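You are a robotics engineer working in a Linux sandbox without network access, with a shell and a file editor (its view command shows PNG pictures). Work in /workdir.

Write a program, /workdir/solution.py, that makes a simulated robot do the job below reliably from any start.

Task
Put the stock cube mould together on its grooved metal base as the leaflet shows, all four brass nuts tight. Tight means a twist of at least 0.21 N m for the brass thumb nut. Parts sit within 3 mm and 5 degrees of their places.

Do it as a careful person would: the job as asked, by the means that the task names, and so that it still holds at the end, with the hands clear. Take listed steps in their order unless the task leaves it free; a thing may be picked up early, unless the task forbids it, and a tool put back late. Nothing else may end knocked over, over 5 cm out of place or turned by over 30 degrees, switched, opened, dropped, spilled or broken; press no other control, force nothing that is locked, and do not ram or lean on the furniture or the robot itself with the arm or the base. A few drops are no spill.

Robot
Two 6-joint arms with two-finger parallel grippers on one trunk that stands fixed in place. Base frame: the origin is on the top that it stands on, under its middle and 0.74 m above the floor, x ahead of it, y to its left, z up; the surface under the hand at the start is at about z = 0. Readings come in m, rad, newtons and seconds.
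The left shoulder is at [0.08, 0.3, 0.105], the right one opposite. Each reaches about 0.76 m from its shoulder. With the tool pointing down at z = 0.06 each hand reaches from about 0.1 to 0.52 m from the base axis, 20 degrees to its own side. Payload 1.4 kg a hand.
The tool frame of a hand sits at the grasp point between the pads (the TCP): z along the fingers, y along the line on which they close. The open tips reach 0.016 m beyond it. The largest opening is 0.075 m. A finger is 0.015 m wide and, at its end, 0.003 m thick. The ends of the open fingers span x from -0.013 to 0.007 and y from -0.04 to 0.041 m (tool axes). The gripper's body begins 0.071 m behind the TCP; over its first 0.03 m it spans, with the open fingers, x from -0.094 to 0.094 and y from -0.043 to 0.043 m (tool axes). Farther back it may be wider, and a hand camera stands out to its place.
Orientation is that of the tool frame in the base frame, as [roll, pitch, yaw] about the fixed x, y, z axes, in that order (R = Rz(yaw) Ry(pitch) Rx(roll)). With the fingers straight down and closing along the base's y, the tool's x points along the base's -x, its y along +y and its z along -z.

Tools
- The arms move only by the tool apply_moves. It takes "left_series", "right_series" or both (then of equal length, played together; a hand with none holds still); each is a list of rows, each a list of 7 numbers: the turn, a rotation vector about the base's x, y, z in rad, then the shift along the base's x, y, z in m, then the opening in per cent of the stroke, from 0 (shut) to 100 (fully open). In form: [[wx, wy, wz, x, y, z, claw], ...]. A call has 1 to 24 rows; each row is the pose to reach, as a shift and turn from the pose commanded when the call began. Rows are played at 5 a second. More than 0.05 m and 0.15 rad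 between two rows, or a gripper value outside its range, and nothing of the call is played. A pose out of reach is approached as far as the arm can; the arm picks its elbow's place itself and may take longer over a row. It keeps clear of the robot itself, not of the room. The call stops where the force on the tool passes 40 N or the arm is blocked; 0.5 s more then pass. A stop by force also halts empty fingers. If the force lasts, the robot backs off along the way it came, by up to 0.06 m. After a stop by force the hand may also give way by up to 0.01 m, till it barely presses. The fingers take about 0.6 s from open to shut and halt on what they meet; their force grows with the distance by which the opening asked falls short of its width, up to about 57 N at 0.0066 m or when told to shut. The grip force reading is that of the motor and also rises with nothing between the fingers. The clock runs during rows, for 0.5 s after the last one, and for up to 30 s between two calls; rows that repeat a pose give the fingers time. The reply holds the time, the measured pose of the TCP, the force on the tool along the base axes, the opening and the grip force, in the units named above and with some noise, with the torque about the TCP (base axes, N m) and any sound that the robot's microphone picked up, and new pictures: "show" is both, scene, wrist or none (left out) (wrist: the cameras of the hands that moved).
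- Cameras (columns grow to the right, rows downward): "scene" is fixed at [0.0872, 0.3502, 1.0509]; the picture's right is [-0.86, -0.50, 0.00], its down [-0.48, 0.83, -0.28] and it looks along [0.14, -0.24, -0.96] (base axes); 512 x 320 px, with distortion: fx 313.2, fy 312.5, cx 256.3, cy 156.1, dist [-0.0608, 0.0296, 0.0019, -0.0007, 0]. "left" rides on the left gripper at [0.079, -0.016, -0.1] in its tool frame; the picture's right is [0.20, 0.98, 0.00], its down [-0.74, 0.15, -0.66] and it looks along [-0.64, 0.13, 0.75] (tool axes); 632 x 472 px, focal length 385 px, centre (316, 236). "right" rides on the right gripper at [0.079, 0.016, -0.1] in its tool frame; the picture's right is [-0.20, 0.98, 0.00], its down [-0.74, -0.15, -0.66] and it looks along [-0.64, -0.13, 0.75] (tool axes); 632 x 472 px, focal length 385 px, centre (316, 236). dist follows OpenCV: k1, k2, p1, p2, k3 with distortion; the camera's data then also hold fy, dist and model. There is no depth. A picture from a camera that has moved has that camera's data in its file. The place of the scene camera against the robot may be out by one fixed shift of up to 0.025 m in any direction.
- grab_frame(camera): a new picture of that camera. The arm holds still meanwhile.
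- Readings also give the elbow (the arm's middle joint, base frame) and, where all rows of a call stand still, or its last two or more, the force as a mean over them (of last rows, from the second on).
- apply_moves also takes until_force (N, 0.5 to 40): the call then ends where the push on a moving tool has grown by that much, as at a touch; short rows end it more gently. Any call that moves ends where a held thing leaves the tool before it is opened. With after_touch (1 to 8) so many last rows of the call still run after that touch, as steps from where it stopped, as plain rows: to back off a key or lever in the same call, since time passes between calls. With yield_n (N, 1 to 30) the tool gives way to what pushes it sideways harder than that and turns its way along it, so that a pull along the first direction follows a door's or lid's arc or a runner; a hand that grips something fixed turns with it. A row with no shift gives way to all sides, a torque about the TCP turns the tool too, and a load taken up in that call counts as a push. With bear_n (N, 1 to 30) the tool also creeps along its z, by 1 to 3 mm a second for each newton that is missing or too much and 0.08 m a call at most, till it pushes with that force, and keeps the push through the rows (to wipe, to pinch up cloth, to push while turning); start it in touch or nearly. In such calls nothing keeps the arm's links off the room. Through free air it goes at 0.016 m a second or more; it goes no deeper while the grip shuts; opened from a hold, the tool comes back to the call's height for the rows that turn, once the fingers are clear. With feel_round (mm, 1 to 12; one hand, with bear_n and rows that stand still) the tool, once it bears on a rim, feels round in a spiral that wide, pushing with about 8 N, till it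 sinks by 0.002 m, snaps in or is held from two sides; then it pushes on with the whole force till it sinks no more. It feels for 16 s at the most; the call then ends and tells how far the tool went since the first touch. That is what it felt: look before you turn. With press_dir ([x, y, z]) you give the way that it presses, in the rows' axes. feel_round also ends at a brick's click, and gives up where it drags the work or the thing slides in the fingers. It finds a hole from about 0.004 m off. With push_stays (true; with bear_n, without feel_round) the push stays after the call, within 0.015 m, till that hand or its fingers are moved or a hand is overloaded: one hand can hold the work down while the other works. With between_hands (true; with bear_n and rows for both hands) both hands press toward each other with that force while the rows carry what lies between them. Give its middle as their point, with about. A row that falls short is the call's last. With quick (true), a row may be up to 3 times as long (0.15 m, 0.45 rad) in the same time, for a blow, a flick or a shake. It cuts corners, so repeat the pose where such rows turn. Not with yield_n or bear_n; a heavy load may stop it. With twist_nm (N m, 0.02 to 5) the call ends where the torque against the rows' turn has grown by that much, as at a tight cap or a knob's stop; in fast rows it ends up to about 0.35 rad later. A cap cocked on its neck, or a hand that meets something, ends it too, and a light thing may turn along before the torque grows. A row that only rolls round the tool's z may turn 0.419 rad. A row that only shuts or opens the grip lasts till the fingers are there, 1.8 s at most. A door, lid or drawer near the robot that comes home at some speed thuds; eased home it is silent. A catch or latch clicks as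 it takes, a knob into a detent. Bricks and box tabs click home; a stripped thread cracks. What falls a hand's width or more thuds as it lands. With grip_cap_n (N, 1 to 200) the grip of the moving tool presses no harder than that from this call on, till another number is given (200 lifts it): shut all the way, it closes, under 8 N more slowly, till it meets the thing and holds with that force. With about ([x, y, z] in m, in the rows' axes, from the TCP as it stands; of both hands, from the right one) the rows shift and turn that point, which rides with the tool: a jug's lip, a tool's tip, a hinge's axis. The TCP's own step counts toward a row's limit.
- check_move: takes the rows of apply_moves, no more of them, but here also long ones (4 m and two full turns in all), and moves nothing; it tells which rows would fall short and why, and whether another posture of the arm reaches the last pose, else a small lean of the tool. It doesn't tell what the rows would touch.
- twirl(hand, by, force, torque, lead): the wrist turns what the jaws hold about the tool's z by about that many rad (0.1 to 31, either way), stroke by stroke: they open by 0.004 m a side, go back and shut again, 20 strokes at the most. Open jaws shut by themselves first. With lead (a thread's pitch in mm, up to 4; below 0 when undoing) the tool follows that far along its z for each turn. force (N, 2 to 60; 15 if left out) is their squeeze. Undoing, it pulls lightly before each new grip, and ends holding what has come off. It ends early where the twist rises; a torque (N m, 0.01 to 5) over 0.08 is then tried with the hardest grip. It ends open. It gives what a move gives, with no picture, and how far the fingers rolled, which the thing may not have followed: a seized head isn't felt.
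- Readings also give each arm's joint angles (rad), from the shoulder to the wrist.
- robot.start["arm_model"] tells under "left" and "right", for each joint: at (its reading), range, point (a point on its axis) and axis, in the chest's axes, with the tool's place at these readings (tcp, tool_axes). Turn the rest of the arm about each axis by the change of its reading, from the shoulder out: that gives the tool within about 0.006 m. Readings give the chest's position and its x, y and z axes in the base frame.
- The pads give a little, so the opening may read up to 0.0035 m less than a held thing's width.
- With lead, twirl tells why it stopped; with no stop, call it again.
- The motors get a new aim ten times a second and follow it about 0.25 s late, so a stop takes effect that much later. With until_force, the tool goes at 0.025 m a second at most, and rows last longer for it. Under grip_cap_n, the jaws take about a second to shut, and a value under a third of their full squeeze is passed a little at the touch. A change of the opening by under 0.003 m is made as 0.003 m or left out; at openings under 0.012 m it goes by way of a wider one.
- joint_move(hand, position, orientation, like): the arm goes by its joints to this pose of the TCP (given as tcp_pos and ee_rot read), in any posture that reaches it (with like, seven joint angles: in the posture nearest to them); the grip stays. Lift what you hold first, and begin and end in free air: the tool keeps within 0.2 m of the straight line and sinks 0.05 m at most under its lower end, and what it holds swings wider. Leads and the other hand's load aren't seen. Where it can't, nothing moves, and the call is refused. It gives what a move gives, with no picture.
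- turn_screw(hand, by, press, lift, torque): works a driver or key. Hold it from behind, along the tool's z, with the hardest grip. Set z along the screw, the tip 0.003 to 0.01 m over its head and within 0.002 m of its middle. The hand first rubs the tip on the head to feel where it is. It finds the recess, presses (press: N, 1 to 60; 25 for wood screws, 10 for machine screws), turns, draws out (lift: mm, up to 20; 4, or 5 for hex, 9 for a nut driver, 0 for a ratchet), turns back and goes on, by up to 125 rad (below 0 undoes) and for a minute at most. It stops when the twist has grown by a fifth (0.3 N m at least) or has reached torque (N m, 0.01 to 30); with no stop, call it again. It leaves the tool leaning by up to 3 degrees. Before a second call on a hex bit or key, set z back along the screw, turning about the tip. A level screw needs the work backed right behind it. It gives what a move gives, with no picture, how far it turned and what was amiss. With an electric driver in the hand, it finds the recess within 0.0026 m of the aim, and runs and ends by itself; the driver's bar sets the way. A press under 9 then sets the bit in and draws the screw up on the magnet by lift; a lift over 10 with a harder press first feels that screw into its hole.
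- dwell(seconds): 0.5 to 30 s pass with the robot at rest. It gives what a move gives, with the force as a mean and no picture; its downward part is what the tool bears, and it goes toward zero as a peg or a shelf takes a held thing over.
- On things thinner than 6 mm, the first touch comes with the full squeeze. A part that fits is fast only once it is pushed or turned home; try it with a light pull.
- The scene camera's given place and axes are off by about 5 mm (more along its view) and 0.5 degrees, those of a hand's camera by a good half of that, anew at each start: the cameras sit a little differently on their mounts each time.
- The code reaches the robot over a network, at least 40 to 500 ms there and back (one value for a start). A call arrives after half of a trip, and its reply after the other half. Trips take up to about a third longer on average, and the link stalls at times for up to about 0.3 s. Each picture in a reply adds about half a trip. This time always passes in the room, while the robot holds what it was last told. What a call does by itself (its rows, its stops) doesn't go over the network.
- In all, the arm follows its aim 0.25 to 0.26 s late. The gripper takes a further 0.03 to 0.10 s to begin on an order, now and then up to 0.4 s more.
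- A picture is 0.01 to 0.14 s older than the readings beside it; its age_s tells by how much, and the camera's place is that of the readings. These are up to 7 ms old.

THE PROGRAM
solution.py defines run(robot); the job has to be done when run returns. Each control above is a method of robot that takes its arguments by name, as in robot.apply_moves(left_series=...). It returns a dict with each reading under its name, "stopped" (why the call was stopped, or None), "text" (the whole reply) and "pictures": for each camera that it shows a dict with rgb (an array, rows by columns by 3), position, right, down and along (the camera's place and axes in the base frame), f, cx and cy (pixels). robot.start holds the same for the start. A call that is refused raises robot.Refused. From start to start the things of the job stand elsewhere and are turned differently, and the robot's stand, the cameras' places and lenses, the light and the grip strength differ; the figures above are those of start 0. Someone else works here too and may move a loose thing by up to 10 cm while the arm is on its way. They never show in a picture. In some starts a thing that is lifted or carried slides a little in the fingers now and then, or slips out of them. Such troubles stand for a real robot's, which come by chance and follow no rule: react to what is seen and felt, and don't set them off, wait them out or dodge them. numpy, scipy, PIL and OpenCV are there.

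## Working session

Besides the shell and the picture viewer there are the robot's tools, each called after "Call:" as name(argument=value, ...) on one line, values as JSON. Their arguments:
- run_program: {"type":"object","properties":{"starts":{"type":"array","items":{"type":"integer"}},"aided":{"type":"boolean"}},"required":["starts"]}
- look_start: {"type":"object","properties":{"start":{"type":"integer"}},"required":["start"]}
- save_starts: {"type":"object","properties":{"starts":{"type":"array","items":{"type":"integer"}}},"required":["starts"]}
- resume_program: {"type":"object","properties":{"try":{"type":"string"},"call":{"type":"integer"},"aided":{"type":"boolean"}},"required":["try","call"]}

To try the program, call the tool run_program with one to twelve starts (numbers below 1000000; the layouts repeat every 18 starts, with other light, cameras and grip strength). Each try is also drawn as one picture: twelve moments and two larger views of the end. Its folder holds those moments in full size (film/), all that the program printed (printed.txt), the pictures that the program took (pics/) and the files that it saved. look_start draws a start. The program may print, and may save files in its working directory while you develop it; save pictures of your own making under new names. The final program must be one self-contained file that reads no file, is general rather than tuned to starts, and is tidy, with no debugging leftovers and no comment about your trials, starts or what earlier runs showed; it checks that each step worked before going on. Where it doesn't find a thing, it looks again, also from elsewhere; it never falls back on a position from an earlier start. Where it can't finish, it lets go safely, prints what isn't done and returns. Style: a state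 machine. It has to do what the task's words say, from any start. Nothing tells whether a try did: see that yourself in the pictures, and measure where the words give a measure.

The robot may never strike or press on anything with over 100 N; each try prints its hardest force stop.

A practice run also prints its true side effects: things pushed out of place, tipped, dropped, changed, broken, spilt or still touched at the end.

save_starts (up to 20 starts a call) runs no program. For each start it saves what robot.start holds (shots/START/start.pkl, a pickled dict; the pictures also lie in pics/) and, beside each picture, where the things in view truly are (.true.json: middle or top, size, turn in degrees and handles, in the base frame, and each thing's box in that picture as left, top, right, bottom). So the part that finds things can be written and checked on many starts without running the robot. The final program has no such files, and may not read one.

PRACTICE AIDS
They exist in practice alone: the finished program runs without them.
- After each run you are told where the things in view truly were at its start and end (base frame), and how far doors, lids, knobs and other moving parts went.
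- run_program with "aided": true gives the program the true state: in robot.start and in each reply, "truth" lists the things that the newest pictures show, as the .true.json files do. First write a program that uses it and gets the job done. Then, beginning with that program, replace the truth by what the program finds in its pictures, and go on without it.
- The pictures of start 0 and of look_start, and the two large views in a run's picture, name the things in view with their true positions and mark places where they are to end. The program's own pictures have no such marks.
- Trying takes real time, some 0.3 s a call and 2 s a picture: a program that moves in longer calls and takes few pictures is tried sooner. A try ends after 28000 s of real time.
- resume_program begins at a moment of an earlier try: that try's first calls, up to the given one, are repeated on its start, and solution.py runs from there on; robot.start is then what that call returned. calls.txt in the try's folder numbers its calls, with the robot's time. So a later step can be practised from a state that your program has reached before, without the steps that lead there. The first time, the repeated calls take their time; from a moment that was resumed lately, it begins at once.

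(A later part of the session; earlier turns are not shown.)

```bash
cd /workdir && cat src/60_plan.py
```

```text
# ----------------------------------------------------------------------------------------------
# Choosing the hand, the grip and the way
# ----------------------------------------------------------------------------------------------

TILTS = np.r_[0:0.65:0.1, -0.2, -0.4, -0.6]
YAWS = np.arange(12) * np.pi / 6
ON_ITS_SIDE = -EX * np.pi / 2
BEARABLE = 4.0


class Grip:
    """A way to hold a part. Tips is the pose of the finger tips on it, with z toward where the hand comes from."""

    def __init__(self, tips, tilt, width, opening, cost):
        self.tips, self.tilt, self.width, self.opening, self.cost = tips, tilt, width, opening, cost
        self.tool = tips @ tool_down((0, 0, 0), 0, tilt) @ flat(z=-FINGER_TIP)


def grips(tips, places, width, opening, cost=0.0, tilt_cost=0.5):
    return [Grip(tips @ flat(place), tilt, width, opening, cost + max(tilt_cost * tilt, -2 * tilt) + 12 * abs(place))
            for place in places for tilt in TILTS]


def side_grips(kind, place, depth):
    """Grips across the height of a part that lies on its side. They take it by an end, to leave room for the other hand."""
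    _, width, height = SHAPES[kind].size
    face = pose(turn(-ON_ITS_SIDE), (0, depth - width / 2, height / 2))
    return [grip for yaw in (0, np.pi) for grip in grips(face @ flat(yaw=yaw), (place,), height, height + 0.013, -12 * place, 1.5)]


GRIPS = {"long slat": grips(flat(z=0.020), (0, -0.03, 0.03, -0.06, 0.06), 0.005, 0.018),
         "cross slat": grips(flat(z=0.019), (-0.002, -0.032, 0.028), 0.005, 0.016, tilt_cost=1.2),
         "lid": grips(flat(z=0.016), (0,), 0.0155, 0.034) + grips(flat(z=0.016, yaw=np.pi / 2), (0,), 0.047, 0.064, 1.0),
         "bar": grips(flat(z=0.004), (0, -0.025, 0.025, -0.05, 0.05), 0.024, 0.040),
         "nut": grips(flat(z=0.005), (0,), 0.027, 0.042)}
SIDE_GRIPS = {"long slat": side_grips("long slat", 0.06, 0.0045), "cross slat": side_grips("cross slat", 0.052, 0.0045),
              "lid": [], "bar": side_grips("bar", 0.06, 0.016), "nut": []}
# The height over its seat at which each part is lined up.
GATES = {"long slat": 0.016, "cross slat": 0.034, "lid": 0.012, "bar": 0.030, "nut": 0.010}

# A pose on the base or in a rack, or on the table if the parent is None. Seats are the places of the leaflet.
Target = collections.namedtuple("Target", "parent local seat")
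# The grip fits the part once the part's frame is turned by spin. A meeting is the pose at which the other hand offers it.
Plan = collections.namedtuple("Plan", "cost hand part meeting grip spin target")
MEETINGS = [flat(x, y, 0.17, yaw) @ pose(turn(EX * roll), 0)
            for x, y, yaw, roll in itertools.product((0.2, 0.28), (-0.05, 0.05), YAWS, (-1.0, -0.6))]


def where(target):
    return target.local if target.parent is None else target.parent.pose() @ target.local


def cheapest(plans):
    return min(plans, key=lambda plan: plan.cost, default=None)


def upright(T):
    return flat(*T[:3, 3], yaw_of(T))


def attitude(part):
    """The pose in which a part is gripped; a slight lean is put down to the eye."""
    return upright(part.pose()) if part.seat is not None or tilt_of(part.pose()) < 0.06 else part.pose()


class Reach:
    """A hand on a part whose frame is turned by spin to suit it. The site is a target, a meeting, or None for where it is."""

    def __init__(self, hand, part, site, spin, tool, cost):
        self.hand, self.part, self.site, self.spin, self.tool, self.cost = hand, part, site, spin, tool, cost

    def allowed(self):
        with contextlib.suppress(OutOfReach):
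            return self.tool is None or self.hand.leeway(self.hand.solve(self.tool)[0]) > 0.03 or not self.hand.barred(self.tool)


class Planner:
    def __init__(self, belief, hands, room):
        self.belief, self.hands, self.room = belief, hands, room
        self.mishaps = []

    def strain(self, hand, T, rise, opening, part, margin=0.04):
        """The cost of working at a tool pose and a little above it: it grows near joint limits and obstacles."""
        if np.linalg.norm(T[:2, 3] - hand.chain.foot[:2]) > 0.66:
            return np.inf
        q, room = hand.solve(T)
        if room > margin:
            room = min(room, hand.solve(raised(T, rise))[1])
        if room <= margin:
            return np.inf
        outside = hand.points(opening)
        points = apply(T, outside)
        if points[:, 2].min() < -0.004:
            return np.inf
        gap, leeway = min(self.room.clearance(points, [part]), points[outside[:, 2] < -0.02, 2].min()), hand.leeway(q)
        if rise and leeway < 0.06:
            leeway = min(leeway, hand.leeway(hand.solve(raised(T, 0.05))[0]))
        return 0.03 / room + np.exp(-gap / 0.004) + 2.5 * np.exp(-leeway / 0.014)

    def aversion(self, hand, T):
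        """The cost of going back to about where something went wrong."""
        twists = [twist_of(inverse(T) @ other) for culprit, other in self.mishaps if culprit is hand]
        return sum(1.5 * np.exp(-np.linalg.norm(twist[:3]) / 0.12 - np.linalg.norm(twist[3:]) / 0.6) for twist in twists)

    def reaches(self, part, sites, rise, ways):
        """For each way (a hand and a grip), the bearable reaches at some sites, which come with the part's pose there."""
        found = collections.defaultdict(list)
        for (hand, grip), (site, T) in itertools.product(ways, sites):
            round_from_above = part.kind == "nut" and tilt_of(T) < 0.3
            for spin in hand.heading_to(T) - yaw_of(T) + np.arange(-1.8, 1.9, 0.45) if round_from_above else (0.0, np.pi):
                tool = T @ flat(yaw=spin) @ grip.tool
                cost = self.strain(hand, tool, rise, grip.opening, part)
                if cost < BEARABLE:
                    found[hand, grip].append(Reach(hand, part, site, spin, tool, cost + self.aversion(hand, tool)))
        return found

    def picks(self, part, choice=None):
        if (hand := part.parent) not in self.hands:
            return self.reaches(part, [(None, attitude(part))], 0.02, itertools.product(self.hands, choice or GRIPS[part.kind]))
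        if hand.grip in SIDE_GRIPS[part.kind] and not choice:
            return self.takeovers(part, hand, hand.grip)
        return {(hand, hand.grip): [Reach(hand, part, None, 0.0, None, 0.0)]}

    def takeovers(self, part, giver, hold):
        """The reaches with which the other hand can take a part from the giver, each hand staying on its own side."""
        ways = [(hand, grip) for hand in self.hands for grip in GRIPS[part.kind] if hand is not giver and grip.tips[0, 3] > 0.02]
        found = collections.defaultdict(list)
        for meeting in MEETINGS:
            offer = meeting @ hold.tool
            if offer[1, 2] * giver.outward < -0.3 and (cost := self.strain(giver, offer, 0.02, hold.opening, part, 0.1)) < 1:
                for way, reaches in self.reaches(part, [(meeting, meeting)], 0.04, ways).items():
                    for reach in reaches:
                        if (gap := np.linalg.norm(apply(reach.tool - offer, (-0.02, 0, -0.052))) - 0.145) > 0:
                            reach.cost += cost + np.exp(-gap / 0.015)
                            found[way].append(reach)
        return found

    def places(self, part, targets, ways=None):
        rise = GATES[part.kind] if targets[0].seat else 0.015
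        ways = itertools.product(self.hands, GRIPS[part.kind]) if ways is None else ways
        return self.reaches(part, [(target, where(target)) for target in targets], rise, ways)

    @staticmethod
    def join(picks, places, limit=np.inf):
        """The cheapest plan with the same hand and grip at both ends, if there is one under a limit."""
        pairs = [(way[1].cost + pick.cost + place.cost, way, pick, place)
                 for way in picks for pick in picks[way] for place in places.get(way, ())]
        for cost, (hand, grip), pick, place in sorted(pairs, key=lambda pair: pair[0]):
            if cost < limit and pick.allowed and place.allowed:
                target = place.site._replace(local=place.site.local @ flat(yaw=place.spin))
                return Plan(cost, hand, pick.part, pick.site, grip, pick.spin, target)
        return None

    def slots(self, part):
        """The empty slots that a part fits into."""
        racks = self.belief.known("long rack", part.kind.replace("slat", "rack")) if part.kind.endswith("slat") else []
        return [Target(rack, flat(0, y, RACK_FLOOR), False) for rack in racks for y in rack.shape.slots
                if all(other is rack or abs(y - other.local[1, 3]) > 0.01 for other in self.belief.family(rack))]

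    def spots(self, part, yaws, lean=(0, 0, 0)):
        """Targets on the bare table for a part that leans by a turn, those between the arms first."""
        rest = pose(turn(lean), 0)
        rest = raised(rest, -apply(rest, [(0, 0, 0), *part.shape.edges[:, :3]])[:, 2].min())
        points = itertools.product(np.arange(0.14, 0.45, 0.03), np.arange(-0.36, 0.37, 0.03))
        for (x, y), yaw in itertools.product(sorted(points, key=lambda point: np.hypot(point[0] - 0.24, point[1])), yaws):
            if self.room.vacant(part, T := flat(x, y, 0, yaw) @ rest):
                yield Target(None, T, False)

    def stopovers(self, part):
        """Places where a part can be set down upright to be gripped anew."""
        return self.slots(part) if part.kind.endswith("slat") else self.spots(part, YAWS[:1 if part.kind == "nut" else 6])

    def put_down(self, part, picks, targets):
        """The cheapest plan to one of the first few targets that can be reached."""
        plans = (self.join(picks, self.places(part, [target], picks)) for target in itertools.islice(targets, 1000))
        return cheapest(itertools.islice(filter(None, plans), 12))

    def plan(self, parts, seats):
        """The cheapest way to bring one of the parts to one of the seats, or to a stopover on the way."""
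        picks, places = {part: self.picks(part) for part in parts}, self.places(parts[0], seats)
        parts = sorted(parts, key=lambda part: min((pick.cost for some in picks[part].values() for pick in some), default=np.inf))
        if not picks[parts[0]]:
            return self.tumble(parts[0]) if parts[0].kind == "nut" else self.salvage(parts[0], places)
        best = None
        for part in parts[1:]:
            best = self.join(picks[part], places, best.cost if best else np.inf) or best
        return self.route(parts[0], picks[parts[0]], places, best)

    def route(self, part, picks, places, best=None):
        """Improves on the best plan so far, if need be by way of a stopover."""
        best = self.join(picks, places, best.cost if best else np.inf) or best
        if best is None or best.cost > BEARABLE:
            for count, stop in enumerate(itertools.islice(self.stopovers(part), 60)):
                there, limit = self.places(part, [stop]), best.cost - 1 if best else np.inf
                first = self.join(picks, there, limit)
                if first and (second := self.join(there, places, limit - first.cost)):
                    best = first._replace(cost=first.cost + second.cost + 1)
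                if best and count >= 10:
                    break
        return best

    def salvage(self, part, places):
        """A plan to pick up a part that lies on its side: for the other hand to take over, or else to lay it between the arms."""
        picks, plans, tried = self.picks(part, SIDE_GRIPS[part.kind]), [], collections.Counter()
        options = [(grip.cost + reach.cost, hand, grip, reach) for (hand, grip), reaches in picks.items() for reach in reaches]
        for cost, hand, grip, reach in sorted(options, key=lambda option: option[0]):
            tried[hand] += 1
            if tried[hand] <= (4 if plans else 8) and reach.allowed:
                if rest := self.route(part, self.takeovers(part, hand, grip), places):
                    plans.append(Plan(cost + rest.cost, hand, part, None, grip, reach.spin, rest.target))
        return cheapest(plans) or self.put_down(part, picks, self.spots(part, YAWS, ON_ITS_SIDE))

    def tumble(self, nut):
        """A plan to set a fallen nut down turned toward upright, by as much as the wrist can rock. Its y has to be level."""
        lean = tilt_of(nut.pose())
        tips = flat(z=0.011) @ pose(turn(-EY * lean), 0) @ flat(z=-0.004)
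        picks = self.picks(nut, [grip for yaw in (0, np.pi) for grip in grips(tips @ flat(yaw=yaw), (0,), 0.027, 0.042)])
        return self.put_down(nut, picks, self.spots(nut, YAWS, EY * max(0.0, lean - 1.25)))

    def aside(self, part):
        """A plan to set a held part down anywhere safe."""
        grip = part.parent.grip
        targets = self.spots(part, YAWS, ON_ITS_SIDE) if grip in SIDE_GRIPS[part.kind] else self.stopovers(part)
        return self.put_down(part, self.picks(part, [grip]), targets)

    def strokes(self, nut):
        """The hand, its grip and the run of yaws (clockwise) that turn a nut on its stud farthest at a time."""
        options = []
        for hand, grip in itertools.product(self.hands, GRIPS["nut"]):
            run, heading = [], hand.heading_to(nut.pose())
            cost = 2.5 * abs(grip.tilt) + self.aversion(hand, flat(*nut.pose()[:3, 3], heading) @ grip.tool)
            for yaw in heading + np.arange(2.4, -2.41, -0.1):
                fine = self.strain(hand, flat(*nut.pose()[:3, 3], yaw) @ grip.tool, 0.003, grip.opening, nut, 0.07) < 0.9
                run = run + [yaw] if fine else []
                if len(run) > 6:
                    options.append((min(0.1 * len(run), 3.3) - cost - 0.01 * abs(len(run) - 33), hand, grip, np.array(run)))
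        if not options:
            raise Setback("no hand can turn this nut")
        return max(options, key=lambda option: option[0])[1:]
```

```bash
cd /workdir && cat src/70_bench.py
```

```text
# ----------------------------------------------------------------------------------------------
# The bench: moving about, keeping an eye on the parts, finding and gripping them
# ----------------------------------------------------------------------------------------------

CARRY_HEIGHT = 0.108
SHAKEN = spread(0.003, 0.01)
SLIPPED = spread((0.004, 0.0005, 0.004), (0.01, 0.1, 0.02))
# How high over its seat a part may seem to be and still be home: about half of what it stands out when caught.
HOME = {"long slat": 0.0035, "cross slat": 0.0035, "lid": 0.0035, "bar": 0.007, "nut": 0.003}

View = collections.namedtuple("View", "hand picture q")


def eye_of(view):
    return view.hand.pose_at(view.q) @ view.hand.camera.local


def covers(shape, T, other):
    """Whether a shape lying at T covers the middle of another pose."""
    return (np.abs(apply(inverse(T), other[:3, 3])[:2]) < np.array(shape.size[:2]) / 2 + 0.006).all()


def astray(part, target):
    """How far a part's underside is off a target at most, whichever way round it fits: sideways, and upward."""
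    outline, off = part.shape.outline(), inverse(where(target)) @ part.pose()
    outline = outline[outline[:, 2] == 0]
    spin = yaw_of(off) if part.kind == "nut" else np.pi * round(yaw_of(off) / np.pi)
    shifts = apply(off @ flat(yaw=-spin), outline) - outline
    return np.abs(shifts[:, :2]).max(), shifts[:, 2].max()


def is_home(part, target):
    sideways, upward = astray(part, target)
    return sideways < 0.004 and -0.01 < upward < HOME[part.kind]


def play_in_seat(kind):
    if kind.endswith("slat"):
        return spread((0.0005, 0.0005, 0.0001), (0.015, 0.001, 0.003))
    if kind == "nut":
        return spread((0.0003, 0.0003, 0.001), 0.005)
    return spread((0.001, 0.001, 0.0004), (0.005, 0.005, 0.008))


def lodge(part, parent, local):
    part.seat = local
    part.put(parent, local, play_in_seat(part.kind))


class Bench:
    def __init__(self, robot):
        self.robot, self.belief = robot, Belief()
        self.hands = [Hand(robot, self.belief, side) for side in SIDES]
        self.room = Room(self.belief, self.hands)
        self.planner = Planner(self.belief, self.hands, self.room)
        self.things = {kind: [self.belief.part(kind) for _ in range(count)] for kind, (count, _) in LOOKS.items()}
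        self.base = self.things["base"][0]
        for size in ("long", "cross"):
            rack = self.things[size + " rack"][0]
            self.things[size + " slat"] = [self.belief.part(size + " slat") for _ in rack.shape.slots]
            for slat, y in zip(self.things[size + " slat"], rack.shape.slots):
                lodge(slat, rack, flat(0, y, RACK_FLOOR))
        self.hints, self.last_seen = {kind: [] for kind in SHAPES}, {}
        self.unparked = []

    def held(self):
        return next((hand.held for hand in self.hands if hand.held), None)

    def seated(self, kind):
        return [part for part in self.things[kind] if part.parent is self.base and part.seat is not None]

    def open_seats(self, kind):
        return [Target(self.base, seat, True) for seat in LEAFLET[kind]
                if all(apart(seat, part.seat) > 0.01 for part in self.seated(kind))]

    # Moving about

    @staticmethod
    def headroom(hand, T):
        """How far a hand at T has to rise for it and its load to clear all parts."""
        return max(0.0, CARRY_HEIGHT - apply(T, hand.loaded_points())[:, 2].min())

    def lifted(self, hand, T):
        return hand.clear_of_robot(raised(T, self.headroom(hand, T)))

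    def park(self, but=None):
        """Takes the empty hands out of the way."""
        for hand in [hand for hand in self.unparked if hand is not but and not hand.held]:
            self.swing(hand, hand.parked())
            self.unparked.remove(hand)

    def travel(self, hand, goal, opening=None):
        self.park(but=hand)
        if hand not in self.unparked:
            self.unparked.append(hand)
        self.swing(hand, goal, opening)

    def swing(self, hand, goal, opening=None):
        """Goes up, over and down to a pose. Empty fingers take an opening on the way."""
        up = [hand.posture(T) for T in hand.line(self.lifted(hand, hand.pose()))]
        over = self.lifted(hand, goal)
        down = [hand.posture(shifted(goal, (over - goal)[:3, 3] * share)) for share in (1, 0.5, 0)]
        first, last, points = up[-1], down[0], hand.loaded_points()
        drawn_in = hand.posture(hand.stance(0, 0.2))
        ways = []
        for stops in ([], [np.r_[last[0], first[1:]]], [np.r_[first[0], last[1:]]],
                      [np.r_[q[0], drawn_in[1:5], q[5]] for q in (first, last)]):
            stops = [first, *stops, last]
            way = [q for a, b in zip(stops, stops[1:]) for q in np.linspace(a, b, int(np.abs(b - a).max() / 0.15) + 2)[1:]]
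            gap = min(min(self.room.clearance(apply(hand.pose_at(q), points), [hand.held]), hand.leeway(q)) for q in way)
            ways.append((gap - 0.002 * len(stops), way))
            if gap > 0.012:
                break
        way = max(ways, key=lambda way: way[0])[1] + down[1:]
        claw = hand.claw if opening is None or hand.held else 100 * opening / STROKE
        hand.follow(up + way, [hand.claw] * len(up) + [claw] * len(way))

    def rise(self, hand):
        """Draws a hand straight up out of the work."""
        if (height := min(0.04, self.headroom(hand, hand.pose()))) > 0.005:
            hand.go(raised(hand.pose(), height), 0.012)

    def retreat(self, hand):
        """Gets a hand clear after a mishap. It keeps only a part that it truly carries."""
        if hand.held:
            hand.open_to(0, 3)
            if hand.opening < 0.002:
                self.forget(hand.held)
                hand.held = None
        if hand.held is None and hand.claw == 0:
            hand.relax()
            hand.open_to(hand.opening + 0.014, 2, grip_cap_n=200)
        if self.held() is not hand.held and apart(hand.pose(), self.held().pose()) < 0.1:
            hand.go(hand.pose() @ flat(z=-0.05), 0.012)
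        self.rise(hand)

    # Keeping an eye on the parts

    def in_view(self, hand):
        """The known parts near a hand, with those that sit in something set back to their seats."""
        parts = [part for part in self.belief.known() if apart(part.root().pose(), hand.pose()) < 0.36]
        for part in parts:
            if part.seat is not None:
                lodge(part, part.parent, part.seat)
        return parts

    def sight(self, hand, *need, doubts=(), alone=(), may_hide=None):
        """Takes a picture in which the parts in need, with all that they are in or hold, have to be as believed."""
        picture, held = hand.look(), [hand.held] if hand.held else []
        if held and hand.opening < 0.002:
            raise Lost(hand.held)
        groups = [self.belief.family(part) for part in need] + [[part] for part in (*alone, *held)]
        parts = list(dict.fromkeys(self.in_view(hand) + sum(groups, [])))
        doubts = [{hand: SHAKEN, **{part: SLIPPED / 2 for part in held}}, *({part: 2 * SLIPPED} for part in held),
                  *doubts, {hand: 2.5 * SHAKEN}]
        return self.belief.observe(picture, hand.camera, parts, groups, doubts, may_hide)

    def watch(self, hand, part, may_hide=None):
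        """Looks at the held part, if any, and at a part that someone may have moved, if any."""
        root = part and part.root()
        if part and self.sight(hand, part, alone={part} - {root}, doubts=[{root: lying(0.012, 0.15)}], may_hide=may_hide):
            return
        if hand.held and not self.sight(hand):
            raise Lost(hand.held)
        if part:
            raise Lost(part if part is not root and self.sight(hand, root) else root)

    def recount(self, picture, hand, rack):
        """Slots look alike, so a rack is also tried one slot to either side. Gives the match that is kept."""
        before, results = self.belief.save(), []
        for slots in (0, -1, 1):
            rack.local = rack.local @ flat(y=slots * np.diff(rack.shape.slots)[0])
            match = Match.of(self.belief.learn(picture, hand.camera, self.belief.family(rack)).values())
            results.append((match.evidence() - 12 * abs(slots), match, self.belief.save() if slots else before))
            self.belief.restore(before)
        _, match, saved = max(results, key=lambda result: result[0])
        self.belief.restore(saved)
        return match

    @staticmethod
    def aim(hand, goal, look, rounds=2, **bounds):
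        """Looks and corrects until the tool is at goal(), which changes with each look."""
        for _ in range(rounds):
            look()
            if not hand.settle(goal(), **bounds):
                return

    # Finding parts

    def missing(self):
        return [kind for kind, things in self.things.items() if any(part.local is None for part in things)]

    def forget(self, part):
        self.last_seen[part], self.hints[part.kind] = part.pose(), []
        part.parent = part.local = part.seat = None

    def lost(self, kind):
        """The missing parts of a kind that have been seen before."""
        return [part for part in self.things[kind] if part.local is None and part in self.last_seen]

    def may_have_fallen(self, kind):
        return kind in GRIPS and bool(self.lost(kind))

    def taken(self, T):
        """Whether a known part lies at this place."""
        return any(covers(part.shape, part.pose(), T) for part in self.belief.parts if part.on_table())

    def sightings(self, picture, eye, kind):
        added = {part.shape.colour: 0.7 for part in self.belief.family(self.things[kind][0])} if kind == "base" else {}
        return sightings(picture, eye, kind, {**added, **LOOKS[kind][1]}) if kind in LOOKS else []

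    def confirm(self, view, kind, place):
        """Takes a missing part to lie near a place if its edges show there."""
        hand, part = view.hand, next(part for part in self.things[kind] if part.local is None)
        yaws = (0.0, np.pi) if part in self.last_seen and len(self.belief.family(part)) > 1 else (0.0,)
        others, before, results = self.in_view(hand), self.belief.save(), []
        for yaw in yaws:
            part.put(None, place @ flat(yaw=yaw), lying(0.014, 0.12))
            family = self.belief.family(part)
            matches = self.belief.observe(view.picture, hand.camera, others + family, [family], [{hand: SHAKEN}])
            if matches and kind.endswith("rack"):
                matches = [self.recount(view.picture, hand, part)]
            found, doubt, after = part.local, self.belief.doubt(part, hand.camera), self.belief.save()
            self.belief.restore(before)
            if matches and matches[0].good(0.62 if kind == "nut" else 0.7, 40) and doubt[:2].max() < 0.004 and not self.taken(found):
                results.append((matches[0].edges, after))
        if results:
            self.belief.restore(max(results, key=lambda result: result[0])[1])
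            for other in self.belief.known("bar", "nut"):
                if other is not part and other.on_table() and covers(part.shape, part.local, other.pose()):
                    self.forget(other)

    @staticmethod
    def view(hand):
        return View(hand, hand.look(), hand.q)

    def review(self, views):
        """Learns what some views show of the known parts."""
        for view in views:
            view.hand.recall(view.q)
            if known := self.in_view(view.hand):
                self.belief.observe(view.picture, view.hand.camera, known, [known], [{view.hand: SHAKEN}])

    def seek(self, view, kind, fresh):
        """Tries the hints for a kind of part that a view's fresh sightings bear out."""
        view.hand.recall(view.q)
        tried, hints = [], self.hints[kind] + [(0.7, self.last_seen[part]) for part in self.lost(kind)]
        for _, place in sorted(hints, key=lambda hint: -hint[0]):
            outline = apply(inverse(eye_of(view)) @ place, SHAPES[kind].outline())
            shown = view.picture.lookup(view.picture.free, view.picture.pixels(outline)).mean() > 0.65
            backed = any(apart(place, T) < 0.05 and merit > 0.55 for merit, T in fresh)
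            repeated = any(apart(place, T) < 0.02 and abs(wrap(yaw_of(place) - yaw_of(T), np.pi)) < 0.2 for T in tried)
            if kind in self.missing() and shown and backed and not repeated and not self.taken(place) and len(tried) < 4:
                tried.append(place)
                self.confirm(view, kind, place)

    def hunt(self, views, part, place):
        """Looks round a place for a part that may lie any way up, or may have dropped into a seat or a slot."""
        hunt, shape, others = Hunt(self.belief, part.shape), part.shape, self.belief.known(part.kind)
        for view in views:
            self.review([view])
            hunt.add(view.picture, view.hand.camera, self.in_view(view.hand))
        targets = self.planner.slots(part) + (self.open_seats(part.kind) if self.base.local is not None else [])
        guesses = [*hunt.likeliest(place, 4), self.last_seen[part], *(T for _, T in self.hints[part.kind])]
        guesses = [T for guess in guesses for T in (guess, overturned(shape, guess))] + [where(target) for target in targets]

        def attempt(guess):
            part.put(None, guess, spread(0.003, 0.06))
            matches = []
            for view in views[1:] + views:
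                view.hand.recall(view.q)
                parts = list(dict.fromkeys([part, *self.in_view(view.hand)]))
                matches.append(self.belief.learn(view.picture, view.hand.camera, parts)[part])
            match, merit = Match.of(matches[-len(views):]), hunt.merit_of(part.local)
            alone = all(np.linalg.norm(apply(part.local - other.pose(), hunt.middle)) > 0.008 for other in others)
            return alone * match.good(0.6, 80) * (merit > 0.25) * match.evidence()

        if self.belief.settle_on(sorted(guesses, key=hunt.merit_of)[-10:], attempt):
            T = plainest(part.kind, part.local)
            if home := next((target for target in targets if is_home(part, target)), None):
                lodge(part, home.parent, home.local)
            elif apply(T, shape.outline())[:, 2].max() < shape.size[2] + 0.003 and tilt_of(T) < 0.15:
                part.put(None, flat(*T[:2, 3], 0, yaw_of(T)), lying(0.002, 0.03))
            else:
                part.put(None, T, spread(0.002, 0.03))

    def discover(self, views, hunted=None, place=None):
        """Looks for the missing parts in some views, the large ones first, and charts the table."""
        postures = [hand.q for hand in self.hands]
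        self.review(views)
        for kind in self.missing():
            seen = [(view, fresh) for view in views if (fresh := self.sightings(view.picture, eye_of(view), kind))]
            for view, fresh in sorted(seen, key=lambda pair: -pair[1][0][0]):
                self.hints[kind] += fresh
                if kind in self.missing() and not self.may_have_fallen(kind):
                    self.seek(view, kind, fresh)
            if len(views) > 1 and kind not in self.missing():
                self.review([view for view, _ in seen])
        if hunted:
            self.hunt(views, hunted, place)
        self.room.chart([(view.picture, eye_of(view)) for view in views])
        for hand, q in zip(self.hands, postures):
            hand.recall(q)

    def glance(self, data):
        """Takes hints from a picture of the scene camera."""
        picture = Picture(data)
        for kind in self.missing():
            self.hints[kind] += self.sightings(picture, picture.place, kind)

    def sweep(self, radius=0.14, spin=0.0):
        """Swings the hands over the table, looking for parts and mapping what is in the way."""
        views = []
        for hand in self.lookouts():
            for heading in np.linspace(-1.25 if radius < 0.16 else -0.8, PARKED if radius < 0.16 else 0.7, 7):
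                with contextlib.suppress(OutOfReach):
                    self.travel(hand, hand.stance(heading, radius, spin * hand.outward), STROKE)
                    views.append(self.view(hand))
        self.discover(views)

    def lookouts(self):
        """The hands to search with: a hand that holds something is not put aside."""
        return [hand for hand in self.hands if hand.held] or self.hands

    def vantages(self, T, back=0.03, height=0.135, hands=None):
        """Hands and poses from which a place can be seen well, the easiest first."""
        options = []
        for hand in hands or self.lookouts():
            for spin, tilt in itertools.product((0, -0.8, 0.8, -1.6, 1.6), (0, 0.2, 0.4)):
                yaw = hand.heading_to(T) + spin
                view = self.lifted(hand, tool_down(flat(*T[:2, 3], height, yaw)[:3] @ (-back - 0.2 * tilt, 0, 0, 1), yaw, tilt))
                x, y, z = apply(inverse(view @ hand.camera.local), T[:3, 3])
                cost = self.planner.strain(hand, view, 0, STROKE, hand.held) + tilt + 0.3 * abs(spin) + 6 * max(0, y / z - 0.15, abs(x) / z - 0.5)
                if cost < BEARABLE:
                    options.append((cost + self.planner.aversion(hand, view), hand, view))
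        return [option[1:] for option in sorted(options, key=lambda option: option[0])]

    def visit(self, kind, place):
        """Takes a closer look at a place, from three sides if a part may have fallen there."""
        hunted, views = self.lost(kind)[0] if self.may_have_fallen(kind) else None, []
        for hand, view in self.vantages(flat(*place[:2, 3]), 0.03 + SHAPES[kind].size[0] / 5):
            if len(views) < (3 if hunted else 1) and all(apart(view @ hand.camera.local, eye_of(other)) > 0.05 for other in views):
                with contextlib.suppress(OutOfReach):
                    self.travel(hand, view, STROKE)
                views.append(self.view(hand))
        if views:
            self.discover(views, hunted, place)

    def visit_hints(self, kind):
        """Visits where a missing kind of part was last seen, and the likeliest places where something like it showed."""
        for part in self.lost(kind):
            self.visit(kind, shifted(self.last_seen[part], self.belief.random.normal(size=3) * 0.015))
        for _ in range(3):
            hints = [hint for hint in self.hints[kind] if not self.taken(hint[1])]
            if kind not in self.missing() or not hints:
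                return
            place = max(hints, key=lambda hint: hint[0])[1]
            self.visit(kind, place)
            self.hints[kind] = [hint for hint in self.hints[kind] if apart(hint[1], place) > 0.03]

    # Gripping

    def pick(self, plan):
        hand, part, grip = plan.hand, plan.part, plan.grip
        above = apply(inverse(grip.tips), part.shape.outline())[:, 2].max() + 0.009

        def goal(height=0.0):
            return attitude(part) @ flat(yaw=plan.spin) @ shifted(grip.tool, height * grip.tips[:3, 2])

        def look():
            self.watch(hand, part)

        planned = part.pose()
        self.travel(hand, goal(0.06 if plan.meeting is None else 0.1), grip.opening)
        look()
        if part.root().kind.endswith("rack"):
            self.recount(hand.picture, hand, part.root())
        if apart(planned, part.pose()) > 0.03:
            raise Setback(f"the {part.kind} has been moved")
        hand.go(goal(above))
        self.aim(hand, lambda: goal(above), look, side=0.002, height=0.003, lean=0.03, yaw=0.03)
        hand.go(goal())
        self.aim(hand, goal, look, side=0.0015, height=0.002, lean=0.025, yaw=0.025)
        hand.open_to(0, 2)
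        if abs(hand.opening - grip.width) > 0.003:
            hand.open_to(grip.opening, 2)
            raise Setback(f"the fingers didn't close on the {part.kind} as they should")
        part.seat, hand.held, hand.grip = None, part, grip
        part.put(hand, inverse(hand.pose()) @ attitude(part) @ flat(yaw=plan.spin),
                 spread((0.0008, 0.0015, 0.0008), (0.025, 0.015, 0.025)))

    def hand_over(self, plan):
        """Offers a held part to the plan's hand, and lets go once that has it."""
        giver = plan.part.parent
        self.rise(giver)
        self.watch(giver, None)
        self.travel(giver, plan.meeting @ inverse(plan.part.local))
        self.watch(giver, None)
        self.pick(plan)
        giver.held = None
        self.retreat(giver)
        self.park()
```

```bash
cd /workdir && cat src/74_fit.py src/76_screw.py
```

```text
# ----------------------------------------------------------------------------------------------
# Putting a held part into its place
# ----------------------------------------------------------------------------------------------

class Fitting:
    def __init__(self, bench, plan):
        self.bench, self.hand, self.part, self.target = bench, plan.hand, plan.part, plan.target
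        self.gate = GATES[self.part.kind] if self.target.seat else 0.016
        self.slotted = self.part.kind == "long slat" or self.part.kind == "cross slat" and not self.target.seat
        self.pitch = 0.004 / (self.part.shape.size[0] / 2)

    def goal(self, z, x=0.0, y=0.0, yaw=0.0, pitch=0.0):
        """The tool pose that has the part this far off its target."""
        return raised(where(self.target) @ flat(x, y, 0, yaw) @ pose(turn(-EY * pitch), 0) @ inverse(self.part.local), z)

    def height(self):
        return astray(self.part, self.target)[1]

    def interlocked(self):
        """Whether a cross slat is so deep in the long slats that it could drag them out with it."""
        if self.part.kind != "cross slat" or not self.target.seat or self.target.parent.local is None:
            return False
        sideways, upward = astray(self.part, self.target)
        return sideways < 0.012 and upward < 0.02

    def look(self):
        self.bench.watch(self.hand, self.target.parent, may_hide=self.target.parent if self.part.kind == "lid" else None)

    def carry(self):
        """Lifts the part and brings it over its target. The lid hides the base, so that is first seen from two sides."""
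        bench, hand = self.bench, self.hand
        bench.rise(hand)
        bench.watch(hand, None)
        if self.part.kind == "lid" and self.target.seat:
            for spin in (0.9, -0.9):
                bench.travel(hand, shifted(self.goal(0.05), turn(EZ * (spin + yaw_of(self.goal(0)))) @ (-0.07, 0, 0)))
                bench.watch(hand, self.target.parent)
        bench.travel(hand, self.goal(self.gate + 0.03))
        self.look()

    def fit(self):
        hand, drift = self.hand, 0.0
        if self.target.parent is None:
            hand.go(self.goal(self.gate))
            hand.go(self.goal(-0.002), 0.005, touch=True)
            return
        ready = (self.gate, 0.003, 0, 0, self.pitch) if self.slotted else (self.gate,)
        for attempt in range(4):
            if not self.interlocked():
                hand.go(self.goal(*ready))
                self.bench.aim(hand, lambda: self.goal(*ready), self.look, 3, side=0.001, height=0.0015 if self.slotted else 0.0025)
            elif attempt > 1:
                break
            if self.slotted:
                self.slot_in(drift)
            else:
                self.ease_in(0.5 + 0.5 * attempt)
            self.look()
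            if self.height() < HOME[self.part.kind]:
                if self.part.kind == "lid" and apart(self.part.pose(), where(self.target)) > 0.0009:
                    self.bench.aim(hand, lambda: self.goal(0.002), self.look, 3, side=0.0006, height=0.001, lean=0.01)
                return
            drift = np.clip(drift + 0.7 * (inverse(where(self.target)) @ self.part.pose())[1, 3], -0.003, 0.003)
        raise Setback(f"the {self.part.kind} doesn't go home")

    def slot_in(self, drift):
        """Feels a slat's near end into its slot, draws it up against the slot's end, and lets the rest down."""
        pitch = self.pitch
        path = [(0.012, 0.003, 0, pitch)] + [(0.008, 0.003, yaw, pitch) for yaw in (0, 0.012, 0.025, 0, -0.012, -0.025, -0.012, 0)]
        pushes = [(0, 0, 0)] * 2 + [(0, 0, -1)] * 7
        path += [(0.006, 0, 0, pitch), (0.005, 0, 0, 0.8 * pitch), (0.004, 0, 0, 0.4 * pitch)]
        pushes += [(-1.5, 0, -1), (-2.5, 0, -1), (-2.5, 0, -1)]
        for k, yaw in enumerate((0, 0.012, 0, -0.012, 0, 0.015, 0, -0.015, 0, 0)):
            path.append((max(0.0, 0.003 - 0.001 * k), 0, yaw, 0))
            pushes.append((-2.0 * (k < 5), 0, -2))
        poses = [self.goal(z, x, -drift, yaw, slope) for z, x, yaw, slope in path]
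        self.hand.trace(poses, pushes=np.array(pushes) @ where(self.target)[:3, :3].T, touch=True)

    def ease_in(self, sway):
        """Lets the part down in short steps that steer it back over its seat, and wriggles it where it catches."""
        hand, catches = self.hand, 0
        if self.height() > self.gate - 0.003:
            hand.go(self.goal(self.gate - 0.004))
            hand.settle(self.goal((inverse(where(self.target)) @ self.part.pose())[2, 3]), side=0.0012, height=0.002, tries=2)
        for count in range(1, 16):
            before = self.height()
            hand.trace([self.goal(max(before - drop, -0.001)) for drop in (0.0025, 0.005)], touch=True)
            if self.height() < 0.0015:
                return
            caught = self.height() > before - 0.0012
            if caught or count % 3 == 2:
                self.look()
            if caught:
                if catches == 3 or catches and self.height() < HOME[self.part.kind]:
                    return
                catches += 1
                self.wriggle(sway + 0.5 * catches)

    def wriggle(self, sway):
        """Presses the part down lightly while it sways round its place; a slat between notches only sways lengthwise."""
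        height, angles = self.height(), np.arange(20) * np.pi / 4
        across = not (self.part.kind == "cross slat" and height < 0.022)
        size = np.interp(angles, (0, 2 * np.pi, 3.5 * np.pi, angles[-1]), (0.4, 1, 1, 0))
        heights = np.interp(angles, (0, 3 * np.pi), (height, max(0.0, height - 0.004)))
        rounds = np.c_[np.cos(angles), across * np.sin(angles), across * np.sin(1.5 * angles)] * size[:, None]
        poses = [self.goal(z, *offset) for z, offset in zip(heights, rounds * (0.0015, 0.0015, 0.012))]
        self.hand.trace(poses, pushes=(rounds * (sway, sway, 0) - EZ) @ where(self.target)[:3, :3].T, touch=True)

    def release(self):
        hand, part, target = self.hand, self.part, self.target
        hand.relax()
        local = inverse(target.parent.pose()) @ part.pose() if target.seat and self.height() > HOME[part.kind] else target.local
        hand.open_to(hand.grip.opening, 2)
        hand.held = None
        part.put(target.parent, local, spread((0.0015, 0.0015, 0.002), (0.03, 0.02, 0.015)) if target.parent else lying(0.004, 0.04))
        hand.go(raised(hand.pose(), 0.035), 0.012)

    def inspect(self):
        """Makes sure that the part sits in its target after it was let go."""
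        bench, hand, part, target = self.bench, self.hand, self.part, self.target
        if part.kind == "lid":
            for _, view in bench.vantages(part.pose(), 0.13, hands=[hand])[:1]:
                bench.travel(hand, view)
        doubt = spread((0.003, 0.003, 0.007), (0.08, 0.05, 0.03)) if target.parent else lying(0.01, 0.1)
        seen = tilt_of(target.local) < 0.1 and bench.sight(hand, part, alone=[part], doubts=[{part: doubt}])
        if not seen or target.parent and not is_home(part, target):
            raise Lost(part)
        if target.parent:
            lodge(part, target.parent, target.local)


# ----------------------------------------------------------------------------------------------
# Turning a nut on its stud
# ----------------------------------------------------------------------------------------------

# Twists as the wrist reads them (N m), which is about 0.1 more than the nut bears.
SNUG, FIRM, TIGHT = 0.2, 0.3, 0.42


class Screwing:
    def __init__(self, bench, nut):
        self.bench, self.nut = bench, nut
        self.hand, self.grip, self.yaws = bench.planner.strokes(nut)

    def goal(self, yaw, height=0.0):
        return raised(flat(*self.nut.pose()[:3, 3], yaw) @ self.grip.tool, height)

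    def look(self):
        nut = self.nut
        if not self.bench.sight(self.hand, nut, alone=[nut], doubts=[{nut: spread((0, 0, 0.003), 0)}]):
            self.bench.watch(self.hand, nut)
        nut.seat = flat(*nut.seat[:2, 3], np.clip(nut.local[2, 3], BAR_TOP, NUT_START))

    def approach(self):
        middle = np.median(self.yaws)
        self.bench.travel(self.hand, self.goal(middle, 0.025), self.grip.opening)
        self.look()
        self.hand.go(self.goal(middle))

    def wind_up(self):
        """Swings the open fingers back to where a stroke begins, and centres them on the nut."""
        hand, yaws = self.hand, self.yaws
        now = wrap(yaw_of(hand.pose() @ inverse(self.grip.tool)) - yaws.mean()) + yaws.mean()
        hand.trace([self.goal(yaw) for yaw in yaws[yaws >= min(now, yaws[0])][::3][::-1]], speed=3)
        self.bench.aim(hand, lambda: self.goal(yaws[0]), self.look, side=0.0025, height=0.002, lean=0.03, yaw=0.1)

    def let_go(self):
        self.hand.relax()
        self.hand.open_to(self.grip.opening, 2, grip_cap_n=200)

    def run_down(self):
        """Spins the nut down to just over its bar, with a light grip."""
        self.approach()
        for _ in range(int(70 / np.ptp(self.yaws))):
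            self.wind_up()
            if self.nut.seat[2, 3] < BAR_TOP + 0.0013:
                return
            self.hand.open_to(0, 3, grip_cap_n=25)
            self.hand.trace([self.goal(yaw) for yaw in self.yaws[::-3][::-1]], speed=3, touch=True)
            self.let_go()
        raise Setback("the nut doesn't run down")

    def twist(self):
        hand = self.hand
        return (hand.torque + np.cross(hand.pose()[:3, 3] - self.nut.pose()[:3, 3], hand.force))[2]

    def tighten(self):
        """Turns the nut on with the hardest grip, a bit at a time, until it holds against the resting wrist.

        Weak fingers slip before the twist reads tight; then a long run of firm readings will do.
        """
        self.approach()
        firm = 0
        for _ in range(int(32 / np.ptp(self.yaws))):
            self.wind_up()
            self.hand.open_to(0, 3, grip_cap_n=200)
            yaws, count = self.yaws[1:], 2
            while len(yaws):
                self.hand.trace([self.goal(yaw) for yaw in yaws[:count]], touch=True)
                twist = self.twist()
                firm += twist > FIRM
                if twist > TIGHT or firm > 8:
                    self.let_go()
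                    return
                yaws, count = yaws[count:], 3 if firm or twist > SNUG else 8
            self.let_go()
        raise Setback("the nut doesn't get tight")
```

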